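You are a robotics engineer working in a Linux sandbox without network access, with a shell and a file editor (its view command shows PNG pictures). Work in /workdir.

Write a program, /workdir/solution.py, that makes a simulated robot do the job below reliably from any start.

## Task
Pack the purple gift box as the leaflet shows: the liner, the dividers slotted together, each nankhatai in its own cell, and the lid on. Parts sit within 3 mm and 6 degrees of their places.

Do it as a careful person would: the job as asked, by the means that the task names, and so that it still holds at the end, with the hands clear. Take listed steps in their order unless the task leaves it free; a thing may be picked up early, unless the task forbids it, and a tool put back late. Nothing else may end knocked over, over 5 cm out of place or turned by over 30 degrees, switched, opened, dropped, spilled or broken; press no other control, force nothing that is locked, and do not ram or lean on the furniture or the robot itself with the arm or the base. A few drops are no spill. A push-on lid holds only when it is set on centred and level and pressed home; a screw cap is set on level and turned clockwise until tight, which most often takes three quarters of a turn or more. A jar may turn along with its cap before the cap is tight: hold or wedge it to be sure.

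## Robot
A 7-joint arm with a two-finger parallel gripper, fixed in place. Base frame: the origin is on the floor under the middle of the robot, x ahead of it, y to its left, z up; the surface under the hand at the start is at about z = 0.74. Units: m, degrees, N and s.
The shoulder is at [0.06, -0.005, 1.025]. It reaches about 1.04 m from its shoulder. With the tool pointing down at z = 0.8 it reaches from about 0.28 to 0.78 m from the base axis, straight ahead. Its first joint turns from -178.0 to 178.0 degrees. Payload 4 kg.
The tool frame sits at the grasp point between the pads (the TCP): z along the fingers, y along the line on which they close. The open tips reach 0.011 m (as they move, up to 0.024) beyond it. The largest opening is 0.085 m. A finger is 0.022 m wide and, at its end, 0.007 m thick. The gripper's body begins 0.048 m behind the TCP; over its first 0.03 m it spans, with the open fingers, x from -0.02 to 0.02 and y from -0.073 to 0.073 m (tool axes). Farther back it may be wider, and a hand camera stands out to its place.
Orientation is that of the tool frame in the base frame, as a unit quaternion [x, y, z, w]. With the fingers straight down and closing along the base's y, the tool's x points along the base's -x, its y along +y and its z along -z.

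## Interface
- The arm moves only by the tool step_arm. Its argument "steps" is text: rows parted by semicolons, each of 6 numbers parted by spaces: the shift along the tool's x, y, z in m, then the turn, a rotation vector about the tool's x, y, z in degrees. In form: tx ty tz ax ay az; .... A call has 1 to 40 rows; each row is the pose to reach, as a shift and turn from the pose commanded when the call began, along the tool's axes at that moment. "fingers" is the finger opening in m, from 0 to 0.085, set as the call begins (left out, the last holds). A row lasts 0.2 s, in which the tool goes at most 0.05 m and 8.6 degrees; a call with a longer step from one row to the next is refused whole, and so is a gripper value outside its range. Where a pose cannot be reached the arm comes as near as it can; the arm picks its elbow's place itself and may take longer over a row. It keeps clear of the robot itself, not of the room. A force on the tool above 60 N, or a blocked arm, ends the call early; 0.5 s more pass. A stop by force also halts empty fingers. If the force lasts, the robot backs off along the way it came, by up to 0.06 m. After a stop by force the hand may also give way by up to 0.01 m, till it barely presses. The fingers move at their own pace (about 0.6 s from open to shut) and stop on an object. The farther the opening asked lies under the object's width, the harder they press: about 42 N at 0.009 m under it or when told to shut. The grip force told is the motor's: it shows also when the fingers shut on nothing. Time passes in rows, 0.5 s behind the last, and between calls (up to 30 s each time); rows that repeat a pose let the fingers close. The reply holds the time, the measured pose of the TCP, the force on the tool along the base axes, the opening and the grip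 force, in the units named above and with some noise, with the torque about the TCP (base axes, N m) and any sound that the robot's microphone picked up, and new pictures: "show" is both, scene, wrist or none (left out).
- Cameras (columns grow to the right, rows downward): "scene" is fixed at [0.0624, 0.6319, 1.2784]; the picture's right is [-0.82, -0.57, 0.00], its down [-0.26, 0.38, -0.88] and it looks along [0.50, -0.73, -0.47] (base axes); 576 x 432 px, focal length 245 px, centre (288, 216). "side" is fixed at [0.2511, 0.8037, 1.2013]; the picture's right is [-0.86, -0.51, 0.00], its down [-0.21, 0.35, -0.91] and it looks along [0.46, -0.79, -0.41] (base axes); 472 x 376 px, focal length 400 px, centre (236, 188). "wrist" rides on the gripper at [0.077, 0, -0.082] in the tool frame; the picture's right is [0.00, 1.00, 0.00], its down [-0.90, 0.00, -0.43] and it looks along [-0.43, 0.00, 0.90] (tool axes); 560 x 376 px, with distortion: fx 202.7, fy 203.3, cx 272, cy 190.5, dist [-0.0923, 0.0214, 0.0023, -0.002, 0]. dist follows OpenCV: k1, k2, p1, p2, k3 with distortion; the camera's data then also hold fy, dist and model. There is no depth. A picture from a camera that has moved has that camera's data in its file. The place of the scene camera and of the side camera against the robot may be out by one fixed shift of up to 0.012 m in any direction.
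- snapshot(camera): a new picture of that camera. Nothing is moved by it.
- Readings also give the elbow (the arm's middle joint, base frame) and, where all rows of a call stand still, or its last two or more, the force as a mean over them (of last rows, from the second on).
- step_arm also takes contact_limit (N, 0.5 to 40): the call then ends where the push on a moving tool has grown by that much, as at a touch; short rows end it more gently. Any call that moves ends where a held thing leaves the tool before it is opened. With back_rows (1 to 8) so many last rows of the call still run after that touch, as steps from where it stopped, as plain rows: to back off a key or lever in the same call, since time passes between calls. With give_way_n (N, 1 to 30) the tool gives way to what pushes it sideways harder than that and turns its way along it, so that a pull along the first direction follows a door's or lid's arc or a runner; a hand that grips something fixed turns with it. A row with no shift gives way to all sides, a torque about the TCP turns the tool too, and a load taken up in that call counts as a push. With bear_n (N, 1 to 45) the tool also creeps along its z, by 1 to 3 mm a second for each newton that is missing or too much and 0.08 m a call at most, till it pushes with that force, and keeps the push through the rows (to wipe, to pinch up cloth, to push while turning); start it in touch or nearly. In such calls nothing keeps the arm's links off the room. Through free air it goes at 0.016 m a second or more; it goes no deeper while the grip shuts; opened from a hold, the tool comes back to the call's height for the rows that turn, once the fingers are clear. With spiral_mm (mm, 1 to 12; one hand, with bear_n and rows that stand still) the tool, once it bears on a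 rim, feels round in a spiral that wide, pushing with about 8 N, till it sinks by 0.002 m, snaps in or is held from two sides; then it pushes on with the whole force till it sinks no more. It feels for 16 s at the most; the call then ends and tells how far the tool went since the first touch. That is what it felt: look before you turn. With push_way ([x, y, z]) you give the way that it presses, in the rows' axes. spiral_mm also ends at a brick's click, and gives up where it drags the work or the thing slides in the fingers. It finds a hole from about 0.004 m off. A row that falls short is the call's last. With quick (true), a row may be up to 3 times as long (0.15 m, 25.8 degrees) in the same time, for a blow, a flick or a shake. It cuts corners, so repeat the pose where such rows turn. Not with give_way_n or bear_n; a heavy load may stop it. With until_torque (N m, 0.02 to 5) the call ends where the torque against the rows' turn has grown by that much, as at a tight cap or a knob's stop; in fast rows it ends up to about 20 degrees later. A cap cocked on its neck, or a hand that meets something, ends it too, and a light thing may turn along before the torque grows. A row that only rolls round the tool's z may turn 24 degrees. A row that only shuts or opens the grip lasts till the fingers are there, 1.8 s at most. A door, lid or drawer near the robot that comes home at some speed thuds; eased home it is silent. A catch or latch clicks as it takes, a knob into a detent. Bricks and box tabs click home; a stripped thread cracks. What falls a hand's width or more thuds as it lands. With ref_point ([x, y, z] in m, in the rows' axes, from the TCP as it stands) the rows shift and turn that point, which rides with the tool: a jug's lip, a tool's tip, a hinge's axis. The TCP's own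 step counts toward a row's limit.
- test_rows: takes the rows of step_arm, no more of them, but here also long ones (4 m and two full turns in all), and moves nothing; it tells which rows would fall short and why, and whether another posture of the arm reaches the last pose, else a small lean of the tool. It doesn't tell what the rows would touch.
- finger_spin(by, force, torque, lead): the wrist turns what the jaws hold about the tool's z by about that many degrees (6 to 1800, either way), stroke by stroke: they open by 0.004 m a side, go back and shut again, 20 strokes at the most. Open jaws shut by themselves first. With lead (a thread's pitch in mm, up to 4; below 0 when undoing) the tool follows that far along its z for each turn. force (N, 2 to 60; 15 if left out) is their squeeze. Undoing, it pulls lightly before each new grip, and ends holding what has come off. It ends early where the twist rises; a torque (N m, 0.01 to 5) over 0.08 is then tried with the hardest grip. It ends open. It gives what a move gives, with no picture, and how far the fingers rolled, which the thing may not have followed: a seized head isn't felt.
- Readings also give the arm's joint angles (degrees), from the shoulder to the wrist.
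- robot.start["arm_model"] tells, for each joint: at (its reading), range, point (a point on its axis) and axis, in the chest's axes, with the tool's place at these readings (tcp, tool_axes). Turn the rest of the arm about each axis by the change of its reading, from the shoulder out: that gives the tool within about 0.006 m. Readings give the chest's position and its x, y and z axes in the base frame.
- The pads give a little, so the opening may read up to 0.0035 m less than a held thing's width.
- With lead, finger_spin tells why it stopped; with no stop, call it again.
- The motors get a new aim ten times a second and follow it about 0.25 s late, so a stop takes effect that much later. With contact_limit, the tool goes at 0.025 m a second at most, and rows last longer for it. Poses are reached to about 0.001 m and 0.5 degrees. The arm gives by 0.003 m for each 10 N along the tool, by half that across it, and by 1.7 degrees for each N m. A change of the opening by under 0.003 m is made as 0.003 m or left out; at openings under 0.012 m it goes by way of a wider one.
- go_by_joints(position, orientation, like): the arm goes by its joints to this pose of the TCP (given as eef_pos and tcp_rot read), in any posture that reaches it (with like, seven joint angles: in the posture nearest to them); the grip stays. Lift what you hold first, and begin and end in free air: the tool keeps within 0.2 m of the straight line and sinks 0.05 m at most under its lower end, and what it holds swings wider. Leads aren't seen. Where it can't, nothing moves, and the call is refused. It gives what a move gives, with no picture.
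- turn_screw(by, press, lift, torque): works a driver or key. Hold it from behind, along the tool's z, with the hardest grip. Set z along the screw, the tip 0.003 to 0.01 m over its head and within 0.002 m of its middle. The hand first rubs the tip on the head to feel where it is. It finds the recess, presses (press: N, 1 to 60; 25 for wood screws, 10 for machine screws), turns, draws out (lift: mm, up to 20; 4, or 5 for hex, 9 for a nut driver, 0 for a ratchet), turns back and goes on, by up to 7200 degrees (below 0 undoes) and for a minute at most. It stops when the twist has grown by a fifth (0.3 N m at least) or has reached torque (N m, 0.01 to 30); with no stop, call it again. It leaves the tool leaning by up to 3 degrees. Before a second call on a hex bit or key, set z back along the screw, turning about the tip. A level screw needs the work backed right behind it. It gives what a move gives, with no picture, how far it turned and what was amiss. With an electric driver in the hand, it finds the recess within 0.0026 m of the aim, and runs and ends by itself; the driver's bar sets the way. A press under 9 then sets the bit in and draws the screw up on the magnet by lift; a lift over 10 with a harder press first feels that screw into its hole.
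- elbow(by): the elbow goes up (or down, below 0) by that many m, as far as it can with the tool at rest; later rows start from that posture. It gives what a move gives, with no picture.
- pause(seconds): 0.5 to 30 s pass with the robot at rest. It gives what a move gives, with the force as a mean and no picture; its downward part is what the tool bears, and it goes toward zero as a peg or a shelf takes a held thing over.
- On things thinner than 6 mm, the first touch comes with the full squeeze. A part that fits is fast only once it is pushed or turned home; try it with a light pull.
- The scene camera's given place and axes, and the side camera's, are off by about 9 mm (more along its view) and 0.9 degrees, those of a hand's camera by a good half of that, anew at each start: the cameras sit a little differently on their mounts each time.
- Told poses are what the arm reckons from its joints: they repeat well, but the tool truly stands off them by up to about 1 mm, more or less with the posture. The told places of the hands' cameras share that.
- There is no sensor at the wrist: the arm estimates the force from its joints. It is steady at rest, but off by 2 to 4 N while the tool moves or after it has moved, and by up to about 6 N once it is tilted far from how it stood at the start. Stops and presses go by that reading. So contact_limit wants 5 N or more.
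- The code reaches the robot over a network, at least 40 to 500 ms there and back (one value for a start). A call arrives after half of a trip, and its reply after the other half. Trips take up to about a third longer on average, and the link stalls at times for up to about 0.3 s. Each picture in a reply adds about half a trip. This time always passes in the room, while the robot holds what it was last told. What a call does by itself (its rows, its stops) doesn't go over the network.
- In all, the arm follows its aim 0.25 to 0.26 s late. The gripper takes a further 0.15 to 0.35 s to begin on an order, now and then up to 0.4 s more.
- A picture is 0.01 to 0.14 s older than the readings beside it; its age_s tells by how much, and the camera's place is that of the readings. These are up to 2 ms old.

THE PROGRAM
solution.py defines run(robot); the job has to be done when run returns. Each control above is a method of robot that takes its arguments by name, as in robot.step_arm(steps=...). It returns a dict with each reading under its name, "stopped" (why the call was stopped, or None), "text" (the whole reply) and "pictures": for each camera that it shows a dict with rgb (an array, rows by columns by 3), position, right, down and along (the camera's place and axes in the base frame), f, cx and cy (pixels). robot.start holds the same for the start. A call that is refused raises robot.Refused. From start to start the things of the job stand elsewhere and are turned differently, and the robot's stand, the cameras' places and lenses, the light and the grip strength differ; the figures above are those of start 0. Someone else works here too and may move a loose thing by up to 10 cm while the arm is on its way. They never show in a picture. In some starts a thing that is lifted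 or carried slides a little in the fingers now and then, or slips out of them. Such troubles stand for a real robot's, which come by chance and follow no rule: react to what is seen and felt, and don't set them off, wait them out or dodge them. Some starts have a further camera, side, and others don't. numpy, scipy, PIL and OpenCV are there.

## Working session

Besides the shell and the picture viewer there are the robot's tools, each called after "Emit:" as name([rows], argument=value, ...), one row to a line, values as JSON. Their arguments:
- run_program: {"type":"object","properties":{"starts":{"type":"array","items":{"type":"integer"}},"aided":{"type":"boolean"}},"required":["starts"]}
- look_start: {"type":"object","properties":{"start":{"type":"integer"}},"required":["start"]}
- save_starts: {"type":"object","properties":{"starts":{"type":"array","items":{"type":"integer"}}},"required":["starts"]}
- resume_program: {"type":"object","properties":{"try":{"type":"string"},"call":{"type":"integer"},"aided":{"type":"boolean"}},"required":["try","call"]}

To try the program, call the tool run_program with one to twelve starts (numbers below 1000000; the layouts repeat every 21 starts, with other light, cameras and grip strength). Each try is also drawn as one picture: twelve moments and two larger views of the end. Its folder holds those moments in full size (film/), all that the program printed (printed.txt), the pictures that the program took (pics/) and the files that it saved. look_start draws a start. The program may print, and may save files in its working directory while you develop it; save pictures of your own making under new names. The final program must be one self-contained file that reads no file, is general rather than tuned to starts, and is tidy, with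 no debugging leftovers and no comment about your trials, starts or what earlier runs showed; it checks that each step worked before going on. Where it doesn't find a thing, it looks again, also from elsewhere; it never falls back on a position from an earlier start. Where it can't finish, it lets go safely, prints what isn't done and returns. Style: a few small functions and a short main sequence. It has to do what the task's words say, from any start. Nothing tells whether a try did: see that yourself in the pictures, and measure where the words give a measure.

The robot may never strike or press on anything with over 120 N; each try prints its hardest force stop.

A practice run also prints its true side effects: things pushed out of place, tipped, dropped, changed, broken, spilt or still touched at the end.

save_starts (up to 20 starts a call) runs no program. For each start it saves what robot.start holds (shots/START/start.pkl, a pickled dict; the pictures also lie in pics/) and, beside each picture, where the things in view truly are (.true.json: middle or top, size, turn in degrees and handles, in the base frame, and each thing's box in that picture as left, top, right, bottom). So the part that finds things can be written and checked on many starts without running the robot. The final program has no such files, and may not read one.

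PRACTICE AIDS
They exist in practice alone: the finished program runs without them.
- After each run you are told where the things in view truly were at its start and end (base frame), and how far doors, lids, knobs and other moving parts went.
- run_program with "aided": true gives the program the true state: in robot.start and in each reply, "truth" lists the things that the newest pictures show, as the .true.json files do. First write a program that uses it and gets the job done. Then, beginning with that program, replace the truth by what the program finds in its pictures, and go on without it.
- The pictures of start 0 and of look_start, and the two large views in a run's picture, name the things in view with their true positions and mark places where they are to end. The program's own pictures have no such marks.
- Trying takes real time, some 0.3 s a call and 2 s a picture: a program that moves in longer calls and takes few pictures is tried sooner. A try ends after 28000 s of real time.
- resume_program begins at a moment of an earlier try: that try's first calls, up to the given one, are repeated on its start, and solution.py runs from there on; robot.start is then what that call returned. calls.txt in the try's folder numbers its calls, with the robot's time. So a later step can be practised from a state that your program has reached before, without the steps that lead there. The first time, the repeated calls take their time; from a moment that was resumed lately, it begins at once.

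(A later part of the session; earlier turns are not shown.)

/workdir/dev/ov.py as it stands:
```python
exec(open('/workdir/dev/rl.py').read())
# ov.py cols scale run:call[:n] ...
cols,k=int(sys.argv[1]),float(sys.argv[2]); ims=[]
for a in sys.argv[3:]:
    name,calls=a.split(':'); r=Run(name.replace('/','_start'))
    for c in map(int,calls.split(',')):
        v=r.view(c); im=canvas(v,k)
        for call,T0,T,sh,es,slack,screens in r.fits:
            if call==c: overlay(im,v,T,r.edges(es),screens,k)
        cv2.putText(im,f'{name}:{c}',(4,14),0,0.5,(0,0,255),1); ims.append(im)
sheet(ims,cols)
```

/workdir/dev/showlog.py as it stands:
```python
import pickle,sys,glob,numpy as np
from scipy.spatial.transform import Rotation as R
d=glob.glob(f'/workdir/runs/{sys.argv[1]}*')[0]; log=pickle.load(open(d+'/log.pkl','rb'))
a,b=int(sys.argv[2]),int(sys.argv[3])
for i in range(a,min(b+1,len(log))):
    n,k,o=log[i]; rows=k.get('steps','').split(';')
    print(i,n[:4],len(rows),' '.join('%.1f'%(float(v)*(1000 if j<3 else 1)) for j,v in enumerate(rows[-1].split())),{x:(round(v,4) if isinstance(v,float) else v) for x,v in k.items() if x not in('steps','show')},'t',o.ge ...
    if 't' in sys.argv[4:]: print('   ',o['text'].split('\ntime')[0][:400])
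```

Emit:
run_program(starts=[301,303,305,308,311,313])

```text
start 301: the program ran to its end; ended at 1169 s after 374 calls; force stops 0; side effects: none; picture: runs/057_start301/film.png
truly, at the start (base frame, m): gift box middle [0.632, -0.064, 0.748], turned -92.0 degrees; gold liner middle [0.483, -0.337, 0.752], turned -94.0 degrees; long divider middle [0.509, -0.068, 0.755], turned -87.0 degrees; long divider middle [0.483, -0.07, 0.755], turned -87.0 degrees; short divider middle [0.457, -0.071, 0.755], turned -87.0 degrees; short divider middle [0.431, -0.072, 0.755], turned -87.0 degrees; short divider middle [0.405, -0.074, 0.755], turned -87.0 degrees; pistachio nankhatai middle [0.545, 0.369, 0.754], turned -90.0 degrees; pistachio nankhatai middle [0.614, 0.28, 0.758], turned -179.0 degrees; pistachio nankhatai middle [0.892, 0.351, 0.754], turned -147.0 degrees; pistachio nankhatai middle [0.564, 0.466, 0.754], turned -132.0 degrees; rose nankhatai middle [0.389, 0.285, 0.754], turned -50.0 degrees; rose nankhatai middle [0.552, 0.21, 0.758], turned -90.0 degrees; rose nankhatai middle [0.49, 0.219, 0.758], turned 177.0 degrees; rose nankhatai middle [0.679, 0.234, 0.758], turned 28.0 degrees; cocoa nankhatai middle [0.494, 0.147, 0.758], turned -96.0 degrees
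truly, at the end (base frame, m): gift box middle [0.632, -0.064, 0.748], turned -92.0 degrees; gold liner middle [0.632, -0.064, 0.756], turned -93.0 degrees; long divider middle [0.658, -0.066, 0.753], turned -93.0 degrees; long divider middle [0.606, -0.063, 0.753], turned -93.0 degrees; short divider middle [0.632, -0.065, 0.753], turned -3.0 degrees; short divider middle [0.63, -0.116, 0.753], turned 177.0 degrees; short divider middle [0.635, -0.012, 0.753], turned -3.0 degrees; pistachio nankhatai middle [0.545, 0.369, 0.754], turned -90.0 degrees; pistachio nankhatai middle [0.614, 0.28, 0.758], turned -179.0 degrees; pistachio nankhatai middle [0.892, 0.351, 0.754], turned -147.0 degrees; pistachio nankhatai middle [0.564, 0.466, 0.754], turned -132.0 degrees; rose nankhatai middle [0.389, 0.285, 0.754], turned -50.0 degrees; rose nankhatai middle [0.552, 0.21, 0.758], turned -90.0 degrees; rose nankhatai middle [0.49, 0.219, 0.758], turned 177.0 degrees; rose nankhatai middle [0.679, 0.234, 0.758], turned 28.0 degrees; cocoa nankhatai middle [0.494, 0.147, 0.758], turned -96.0 degrees

start 303: the program ran to its end; ended at 723 s after 289 calls; force stops 0; side effects: none; picture: runs/057_start303/film.png
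truly, at the start (base frame, m): gift box middle [0.621, 0.487, 0.748], turned 3.0 degrees; gold liner middle [0.869, 0.323, 0.752], turned 5.0 degrees; long divider middle [0.613, 0.353, 0.755], turned -5.0 degrees; long divider middle [0.61, 0.327, 0.755], turned -5.0 degrees; short divider middle [0.608, 0.301, 0.755], turned -5.0 degrees; short divider middle [0.606, 0.275, 0.755], turned -5.0 degrees; short divider middle [0.604, 0.249, 0.755], turned -5.0 degrees; pistachio nankhatai middle [0.245, 0.252, 0.754], turned -133.0 degrees; pistachio nankhatai middle [0.23, 0.673, 0.754], turned 73.0 degrees; pistachio nankhatai middle [0.312, 0.268, 0.754], turned -179.0 degrees; pistachio nankhatai middle [0.064, 0.417, 0.754], turned -168.0 degrees; rose nankhatai middle [0.34, 0.334, 0.758], turned 0.0 degrees; rose nankhatai middle [0.34, 0.402, 0.758], turned 0.0 degrees; rose nankhatai middle [0.41, 0.475, 0.758], turned 136.0 degrees; rose nankhatai middle [0.186, 0.426, 0.754], turned 94.0 degrees; cocoa nankhatai middle [0.26, 0.495, 0.758], turned 70.0 degrees
truly, at the end (base frame, m): gift box middle [0.621, 0.487, 0.748], turned 3.0 degrees; gold liner middle [0.621, 0.487, 0.756], turned 3.0 degrees; long divider middle [0.623, 0.461, 0.753], turned 3.0 degrees; long divider middle [0.62, 0.513, 0.753], turned 3.0 degrees; short divider middle [0.622, 0.487, 0.753], turned 93.0 degrees; short divider middle [0.57, 0.484, 0.753], turned 93.0 degrees; short divider middle [0.673, 0.489, 0.753], turned 93.0 degrees; pistachio nankhatai middle [0.245, 0.252, 0.754], turned -133.0 degrees; pistachio nankhatai middle [0.23, 0.673, 0.754], turned 73.0 degrees; pistachio nankhatai middle [0.312, 0.268, 0.754], turned -179.0 degrees; pistachio nankhatai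 middle [0.064, 0.417, 0.754], turned -168.0 degrees; rose nankhatai middle [0.34, 0.334, 0.758], turned 0.0 degrees; rose nankhatai middle [0.34, 0.402, 0.758], turned 0.0 degrees; rose nankhatai middle [0.41, 0.475, 0.758], turned 136.0 degrees; rose nankhatai middle [0.186, 0.426, 0.754], turned 94.0 degrees; cocoa nankhatai middle [0.26, 0.495, 0.758], turned 70.0 degrees

start 305: the program ran to its end; ended at 1149 s after 413 calls; force stops 0; side effects: none; picture: runs/057_start305/film.png
truly, at the start (base frame, m): gift box middle [0.744, -0.145, 0.748], turned -90.0 degrees; gold liner middle [0.573, -0.434, 0.752], turned -92.0 degrees; long divider middle [0.605, -0.158, 0.755], turned -82.0 degrees; long divider middle [0.579, -0.161, 0.755], turned -82.0 degrees; short divider middle [0.553, -0.165, 0.755], turned -82.0 degrees; short divider middle [0.527, -0.169, 0.755], turned -82.0 degrees; short divider middle [0.502, -0.172, 0.755], turned -82.0 degrees; pistachio nankhatai middle [0.643, 0.295, 0.754], turned -71.0 degrees; pistachio nankhatai middle [0.575, 0.042, 0.758], turned -175.0 degrees; pistachio nankhatai middle [0.981, 0.194, 0.754], turned 159.0 degrees; pistachio nankhatai middle [0.745, 0.182, 0.758], turned 93.0 degrees; rose nankhatai middle [0.492, 0.033, 0.754], turned -100.0 degrees; rose nankhatai middle [0.652, 0.11, 0.758], turned -90.0 degrees; rose nankhatai middle [0.72, 0.11, 0.758], turned -90.0 degrees; rose nankhatai middle [0.587, 0.134, 0.758], turned -79.0 degrees; cocoa nankhatai middle [0.49, 0.143, 0.754], turned 56.0 degrees
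truly, at the end (base frame, m): gift box middle [0.741, -0.145, 0.748], turned -90.0 degrees; gold liner middle [0.74, -0.145, 0.756], turned -90.0 degrees; long divider middle [0.766, -0.145, 0.753], turned -90.0 degrees; long divider middle [0.714, -0.145, 0.753], turned 90.0 degrees; short divider middle [0.74, -0.145, 0.753], turned 0.0 degrees; short divider middle [0.74, -0.197, 0.753], turned 180.0 degrees; short divider middle [0.74, -0.093, 0.753], turned 0.0 degrees; pistachio nankhatai middle [0.643, 0.295, 0.754], turned -71.0 degrees; pistachio nankhatai middle [0.575, 0.042, 0.758], turned -175.0 degrees; pistachio nankhatai middle [0.981, 0.194, 0.754], turned 159.0 degrees; pistachio nankhatai middle [0.745, 0.182, 0.758], turned 93.0 degrees; rose nankhatai middle [0.492, 0.033, 0.754], turned -100.0 degrees; rose nankhatai middle [0.652, 0.11, 0.758], turned -90.0 degrees; rose nankhatai middle [0.72, 0.11, 0.758], turned -90.0 degrees; rose nankhatai middle [0.587, 0.134, 0.758], turned -79.0 degrees; cocoa nankhatai middle [0.49, 0.143, 0.754], turned 56.0 degrees

start 308: the program ran to its end; ended at 1009 s after 373 calls; force stops 0; side effects: none; picture: runs/057_start308/film.png
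truly, at the start (base frame, m): gift box middle [0.767, -0.005, 0.748], turned -47.0 degrees; gold liner middle [0.854, -0.344, 0.752], turned -47.0 degrees; long divider middle [0.694, -0.12, 0.755], turned -46.0 degrees; long divider middle [0.675, -0.139, 0.755], turned -46.0 degrees; short divider middle [0.656, -0.157, 0.755], turned -46.0 degrees; short divider middle [0.638, -0.175, 0.755], turned -46.0 degrees; short divider middle [0.619, -0.193, 0.755], turned -46.0 degrees; pistachio nankhatai middle [0.396, 0.231, 0.754], turned 119.0 degrees; pistachio nankhatai middle [0.489, -0.057, 0.754], turned 75.0 degrees; pistachio nankhatai middle [0.398, 0.025, 0.754], turned -158.0 degrees; pistachio nankhatai middle [0.537, 0.252, 0.758], turned -31.0 degrees; rose nankhatai middle [0.426, 0.122, 0.758], turned 75.0 degrees; rose nankhatai middle [0.525, 0.115, 0.758], turned -45.0 degrees; rose nankhatai middle [0.352, 0.167, 0.754], turned -74.0 degrees; rose nankhatai middle [0.621, 0.211, 0.758], turned -45.0 degrees; cocoa nankhatai middle [0.549, 0.03, 0.758], turned -122.0 degrees
truly, at the end (base frame, m): gift box middle [0.767, -0.005, 0.748], turned -47.0 degrees; gold liner middle [0.766, -0.004, 0.756], turned -47.0 degrees; long divider middle [0.785, 0.013, 0.753], turned -47.0 degrees; long divider middle [0.747, -0.022, 0.753], turned -47.0 degrees; short divider middle [0.766, -0.004, 0.753], turned 43.0 degrees; short divider middle [0.802, -0.043, 0.753], turned 43.0 degrees; short divider middle [0.731, 0.034, 0.753], turned 43.0 degrees; pistachio nankhatai middle [0.396, 0.231, 0.754], turned 119.0 degrees; pistachio nankhatai middle [0.489, -0.057, 0.754], turned 75.0 degrees; pistachio nankhatai middle [0.398, 0.025, 0.754],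 turned -158.0 degrees; pistachio nankhatai middle [0.537, 0.252, 0.758], turned -31.0 degrees; rose nankhatai middle [0.426, 0.122, 0.758], turned 75.0 degrees; rose nankhatai middle [0.525, 0.115, 0.758], turned -45.0 degrees; rose nankhatai middle [0.352, 0.167, 0.754], turned -74.0 degrees; rose nankhatai middle [0.621, 0.211, 0.758], turned -45.0 degrees; cocoa nankhatai middle [0.549, 0.03, 0.758], turned -122.0 degrees

start 311: the program ran to its end; ended at 659 s after 220 calls; force stops 0; side effects: none; picture: runs/057_start311/film.png
truly, at the start (base frame, m): gift box middle [0.638, 0.032, 0.748], turned -101.0 degrees; gold liner middle [0.471, -0.233, 0.752], turned -98.0 degrees; long divider middle [0.502, 0.052, 0.755], turned -87.0 degrees; long divider middle [0.476, 0.05, 0.755], turned -87.0 degrees; short divider middle [0.45, 0.049, 0.755], turned -87.0 degrees; short divider middle [0.424, 0.047, 0.755], turned -87.0 degrees; short divider middle [0.398, 0.045, 0.755], turned -87.0 degrees; pistachio nankhatai middle [0.484, 0.38, 0.758], turned -90.0 degrees; pistachio nankhatai middle [0.56, 0.535, 0.754], turned -81.0 degrees; pistachio nankhatai middle [0.484, 0.491, 0.754], turned 120.0 degrees; pistachio nankhatai middle [0.483, 0.24, 0.758], turned -174.0 degrees; rose nankhatai middle [0.484, 0.31, 0.758], turned -90.0 degrees; rose nankhatai middle [0.552, 0.31, 0.758], turned -90.0 degrees; rose nankhatai middle [0.609, 0.351, 0.758], turned -4.0 degrees; rose nankhatai middle [0.691, 0.251, 0.758], turned -179.0 degrees; cocoa nankhatai middle [0.393, 0.251, 0.754], turned -115.0 degrees
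truly, at the end (base frame, m): gift box middle [0.639, 0.032, 0.748], turned -101.0 degrees; gold liner middle [0.639, 0.033, 0.756], turned -101.0 degrees; long divider middle [0.664, 0.028, 0.753], turned 79.0 degrees; long divider middle [0.469, -0.3, 0.749], turned -96.0 degrees; short divider middle [0.448, 0.046, 0.755], turned -86.0 degrees; short divider middle [0.422, 0.044, 0.755], turned -86.0 degrees; short divider middle [0.396, 0.042, 0.755], turned -86.0 degrees; pistachio nankhatai middle [0.484, 0.38, 0.758], turned -90.0 degrees; pistachio nankhatai middle [0.56, 0.535, 0.754], turned -81.0 degrees; pistachio nankhatai middle [0.484, 0.491, 0.754], turned 120.0 degrees; pistachio nankhatai middle [0.483, 0.24, 0.758], turned -174.0 degrees; rose nankhatai middle [0.484, 0.31, 0.758], turned -90.0 degrees; rose nankhatai middle [0.552, 0.31, 0.758], turned -90.0 degrees; rose nankhatai middle [0.609, 0.351, 0.758], turned -4.0 degrees; rose nankhatai middle [0.691, 0.251, 0.758], turned -179.0 degrees; cocoa nankhatai middle [0.393, 0.251, 0.754], turned -115.0 degrees

start 313: the program ran to its end; ended at 990 s after 333 calls; force stops 0; side effects: none; picture: runs/057_start313/film.png
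truly, at the start (base frame, m): gift box middle [0.658, -0.17, 0.748], turned -93.0 degrees; gold liner middle [0.454, -0.404, 0.752], turned -92.0 degrees; long divider middle [0.506, -0.148, 0.755], turned -90.0 degrees; long divider middle [0.48, -0.148, 0.755], turned -90.0 degrees; short divider middle [0.454, -0.148, 0.755], turned -90.0 degrees; short divider middle [0.428, -0.148, 0.755], turned -90.0 degrees; short divider middle [0.402, -0.148, 0.755], turned -90.0 degrees; pistachio nankhatai middle [0.383, 0.202, 0.754], turned 39.0 degrees; pistachio nankhatai middle [0.669, 0.197, 0.758], turned 162.0 degrees; pistachio nankhatai middle [0.405, 0.044, 0.754], turned -13.0 degrees; pistachio nankhatai middle [0.404, 0.111, 0.754], turned -166.0 degrees; rose nankhatai middle [0.608, 0.166, 0.758], turned -87.0 degrees; rose nankhatai middle [0.552, 0.11, 0.758], turned -90.0 degrees; rose nankhatai middle [0.62, 0.11, 0.758], turned -90.0 degrees; rose nankhatai middle [0.688, 0.11, 0.758], turned -90.0 degrees; cocoa nankhatai middle [0.569, 0.334, 0.754], turned -26.0 degrees
truly, at the end (base frame, m): gift box middle [0.658, -0.17, 0.748], turned -93.0 degrees; gold liner middle [0.658, -0.17, 0.756], turned -93.0 degrees; long divider middle [0.684, -0.172, 0.753], turned 86.0 degrees; long divider middle [0.632, -0.169, 0.753], turned -94.0 degrees; short divider middle [0.658, -0.171, 0.753], turned -3.0 degrees; short divider middle [0.655, -0.222, 0.753], turned -3.0 degrees; short divider middle [0.662, -0.118, 0.753], turned -3.0 degrees; pistachio nankhatai middle [0.383, 0.202, 0.754], turned 39.0 degrees; pistachio nankhatai middle [0.669, 0.197, 0.758], turned 162.0 degrees; pistachio nankhatai middle [0.405, 0.044, 0.754], turned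 -13.0 degrees; pistachio nankhatai middle [0.404, 0.111, 0.754], turned -166.0 degrees; rose nankhatai middle [0.608, 0.166, 0.758], turned -87.0 degrees; rose nankhatai middle [0.552, 0.11, 0.758], turned -90.0 degrees; rose nankhatai middle [0.62, 0.11, 0.758], turned -90.0 degrees; rose nankhatai middle [0.688, 0.11, 0.758], turned -90.0 degrees; cocoa nankhatai middle [0.569, 0.334, 0.754], turned -26.0 degrees
```

```bash
cd /workdir; sed -n '/== long divider/,$p' runs/057_start311/notes.txt | grep -v "find \|   divider\|settle" | cut -c1-170 | tail -75
```

```text
[99]    held 1.00 [ 0.     0.022 -0.087] [-0.     0.     0.028]
[99]    track liner 1.00 [-0.403 -0.205 -0.   ] 0.04 0.0
[104]    held 1.00 [ 0.     0.008 -0.016] [-0.     0.     0.021]
[105]   down [0.1, 1.4, 0.4] [[-0.04, -0.11, 0.44], [-0.04, 0.07, 0.73]]
[108]    track liner 1.00 [ 0.301  0.447 -0.   ] 0.02 0.0
[108]    placed 1.00 [0.05  0.019 1.07 ]
[108] == long divider
[109]    grip 40.0 [((0.429), ([100.,  -0., -18.,   0.])), ((0.542), ([ 85.,  -0., -18.,   0.]))]
[110]    take long divider 1.00 [-1.522 -0.048 -0.   ] [0.475 0.048 0.746] 93.50727321047941
[113]    gap 0.0019 16.3
[113]    held 1.00 [-0.177 -0.187 -0.   ] [0.    0.    0.152]
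[116] DROP 3 0.022
[116] The long divider needs another go: dropped on purpose.
[116] TROUBLE long divider: dropped on purpose
[119]    track liner 1.00 [-0.107 -0.024  0.   ] -0.02 0.0
[119]    placed 0.05 [3.467 7.497 0.012]
[119] NOT DONE
[123]    strips [('0.20', ([0.61 , 0.148, 0.761]), '-155 12'), ('0.75', ([0.528, 0.045, 0.742]), '-91 0')]
[123]    notch 0.006 0.72
[123]    notch -0.006 -0.00
[123]    stray grip -0.065 0.005 0.003 0 42 1
[126]    STOP stopped in row 2: the force on the tool changed by as much as was asked; the commanded pose now lies on the row's line, as far along as the tool got |  [-1.
[127]    STOP stopped in row 2: the force on the tool changed by as much as was asked; the commanded pose now lies on the row's line, as far along as the tool got |  [-1.
[128]    edge gap 0.0152 0.0 [-1.4, 0.8, 0.5] [-0.022 -0.12  -4.   ]
[130]    elbow [64.2, 68.7, 63.5, 78.9, -17.8, 72.4, -100.9]
[132]    track liner 1.00 [ 0.065 -0.189 -0.   ] 0.00 0.0
[137]    strips [('0.21', ([0.612, 0.155, 0.759]), '24 9'), ('0.77', ([0.528, 0.045, 0.742]), '-91 1')]
[137]    notch 0.006 0.66
[137]    notch -0.006 -0.00
[137]    stray grip -0.039 0.005 0.003 0 28 1
[141]    edge gap 0.0179 5.9 [-1.9, 2.0, 6.4] [-0.036  0.154 -4.   ]
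[147]    track liner 1.00 [ 0.015  0.068 -0.   ] 0.04 0.0
[152]    strips [('0.12', ([ 0.469, -0.301,  0.757]), '82 7'), ('0.81', ([ 0.471, -0.302,  0.742]), '83 0')]
[152]    notch 0.006 0.00
[152]    notch -0.006 0.58
[152]    stray grip 0 0.008 0 0 42 1
[156]    edge gap 0.0179 6.2 [-2.2, 1.4, 3.7] [-0.011 -0.04  -4.   ]
[162]    toppled 0.0019 [-65.6, 76.5, -37.0, 118.4, 24.1, -100.3, -64.2]
[170]    track liner 1.00 [-0.088 -0.206 -0.   ] 0.02 0.0
[175]    strips [('0.77', ([ 0.468, -0.301,  0.758]), '-96 0'), ('0.17', ([ 0.468, -0.302,  0.758]), '-96 0')]
[175]    notch 0 0.67
[175]    grip 39.4 [((0.465), ([-71.,  -0., -18.,   0.])), ((0.542), ([ 86.,  -0., -18.,   0.]))]
[176]    take long divider 1.00 [ 0.773 -0.198  0.   ] [ 0.468 -0.301  0.74 ] -95.89315372074174
[179]    gap 0.0019 16.6
[179]    held 1.00 [0.061 0.097 0.   ] [-0.    -0.     0.037]
[181]    held 1.00 [-0.    -0.022 -0.114] [0.   0.   0.03]
[181]    track liner 1.00 [-0.08   0.031  0.   ] 0.04 0.0
[187]    held 1.00 [-0.     0.001 -0.015] [-0.     0.     0.001]
[188]    STOP stopped in row 9: the force on the tool changed by as much as was asked; the commanded pose now lies on the row's line, as far along as the tool got |  [-0.
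[189]    STOP stopped in row 3: the force on the tool changed by as much as was asked; the commanded pose now lies on the row's line, as far along as the tool got |  [-0.
[189]   down [-0.5, 0.5, 1.1] [[-0.61, -0.46, 12.42], [-0.61, -0.29, 11.47]]
[189] The long divider needs another go: it does not go in.
[189] TROUBLE long divider: it does not go in
[196]    track liner 1.00 [ 0.482  0.15  -0.   ] -0.05 0.0
[196]    placed 0.06 [4.115 6.083 0.785]
[196] NOT DONE
[200]    strips [('0.78', ([ 0.468, -0.3  ,  0.758]), '-96 0'), ('0.16', ([ 0.389, -0.269,  0.773]), '-152 9')]
[200]    notch 0 0.68
[200]    grip 40.9 [((0.465), ([-71.,  -0., -18.,   0.])), ((0.542), ([ 85.,  -0., -18.,   0.]))]
[201]    take long divider 1.00 [ 0.363 -0.061  0.   ] [ 0.468 -0.3    0.74 ] -95.89258479741905
[204]    gap 0.0019 16.2
[204]    held 1.00 [-0.222  0.006 -0.   ] [-0.     0.    -0.055]
[206]    held 1.00 [ 0.    -0.026 -0.047] [ 0.    -0.     0.023]
[206]    track liner 1.00 [-0.406 -0.352  0.   ] 0.05 0.0
[209]    held 1.00 [-0.     0.005 -0.009] [-0.     0.     0.005]
[210]    STOP stopped in row 9: the force on the tool changed by as much as was asked; the commanded pose now lies on the row's line, as far along as the tool got |  [-0.
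[211]    STOP stopped in row 4: the force on the tool changed by as much as was asked; the commanded pose now lies on the row's line, as far along as the tool got |  [-0.
[211]   down [-0.5, 1.2, 2.2] [[-0.54, 0.03, 11.81], [-0.53, -0.39, 11.89]]
[211] The long divider needs another go: it does not go in.
[211] TROUBLE long divider: it does not go in
[218]    track liner 1.00 [0.407 0.156 0.   ] -0.01 0.0
[218]    placed 0.07 [4.215 6.678 1.006]
[218] NOT DONE
[218] Stopped, as the long divider did not work. Not done: long divider; short divider; short divider; short divider
[220] END
```

```bash
cd /workdir; python3 dev/showlog.py 057_start311 186 190 j | cut -c1-330; python3 dev/showlog.py 057_start311 209 211 j t| cut -c1-330 | grep -v "^[a-z]"; python3 dev/showlog.py 057_start311 104 106 j | cut -c1-330; python3 dev/ov.py 2 1.4 057/311:187,181,104,196
```

```text
186 step 4 0.1 0.1 -0.1 -0.1 0.0 0.0 {} t 564.4 [0.6119, 0.0316, 0.8067] F [-0.4, 1.5, 1.1] gap 0.0019 16.2  [-31.8, 57.1, -48.0, 84.6, 28.0, 49.7, 62.8]
187 step 3 -0.0 -0.0 0.0 0.0 0.0 -0.0 {} t 565.7 [0.6118, 0.0316, 0.8068] F [-0.4, 1.6, 1.0] gap 0.0019 16.5  [-31.8, 57.1, -48.0, 84.6, 28.0, 49.7, 62.8]
188 step 13 -9.6 0.0 29.8 -0.0 -0.0 0.0 {'contact_limit': 8} t 568.3 [0.6124, 0.0312, 0.787] F [-0.7, 0.5, 1.5] gap 0.0019 16.6 stopped in row 9: the force on the tool changed by as much as was asked; the commanded pose now lies on the row's line, as far along as the tool got [-31.2, 58.7, -46.7, 85.0, 28.9, 47.7, 62.7]
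189 step 6 -3.5 0.0 10.8 -0.0 -0.0 0.0 {'contact_limit': 8} t 569.7 [0.6125, 0.0311, 0.787] F [-0.5, 0.5, 1.1] gap 0.0019 16.2 stopped in row 3: the force on the tool changed by as much as was asked; the commanded pose now lies on the row's line, as far along as the tool got [-31.3, 58.7, -46.7, 85.1, 28.8, 47.6, 62.8]
190 step 27 -326.9 -81.0 -114.7 -53.9 0.0 166.9 {} t 575.8 [0.4684, -0.294, 0.7953] F [-1.0, 1.6, 1.3] gap 0.0019 16.1  [-9.1, 42.7, 25.2, 103.1, -0.2, 30.3, -68.7]
209 step 3 -0.0 -0.0 0.0 -0.0 -0.0 0.0 {} t 632.6 [0.6126, 0.0314, 0.8066] F [-1.2, 1.2, 0.7] gap 0.0019 16.5  [-30.3, 55.7, -44.2, 84.6, 23.6, 48.6, 65.9]
    time: 632.6
210 step 13 -9.6 -0.0 29.8 -0.0 -0.0 -0.0 {'contact_limit': 8} t 635.2 [0.6124, 0.0312, 0.7867] F [-0.1, 0.9, 2.3] gap 0.0019 16.7 stopped in row 9: the force on the tool changed by as much as was asked; the commanded pose now lies on the row's line, as far along as the tool got [-29.7, 57.3, -43.1, 85.1, 24.5, 46.4, 65.8]
    time: 635.2
211 step 6 -3.5 -0.0 10.8 -0.0 -0.0 -0.0 {'contact_limit': 8} t 636.6 [0.6124, 0.0312, 0.7866] F [-0.5, 1.2, 2.2] gap 0.0019 16.3 stopped in row 4: the force on the tool changed by as much as was asked; the commanded pose now lies on the row's line, as far along as the tool got [-29.8, 57.3, -43.1, 85.2, 24.4, 46.4, 65.9]
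    time: 636.6
104 step 3 0.0 0.0 0.0 -0.0 0.0 -0.0 {} t 326.0 [0.6636, 0.0226, 0.8069] F [-1.3, 1.4, 0.8] gap 0.0019 16.6  [-25.7, 59.2, -40.0, 71.7, 19.3, 55.1, 71.5]
105 step 13 -9.8 0.0 30.1 0.0 -0.0 -0.0 {'contact_limit': 8} t 329.5 [0.6633, 0.0228, 0.7753] F [0.1, 1.4, 0.4] gap 0.0019 16.6  [-25.4, 61.7, -38.9, 72.7, 20.2, 51.8, 71.7]
106 step 5 0.0 0.0 0.0 0.0 -0.0 -0.0 {'fingers': 0.014} t 331.6 [0.6634, 0.0228, 0.7755] F [0.1, 1.4, 0.5] gap 0.0141 0.0  [-25.4, 61.7, -38.9, 72.7, 20.2, 51.8, 71.7]
```

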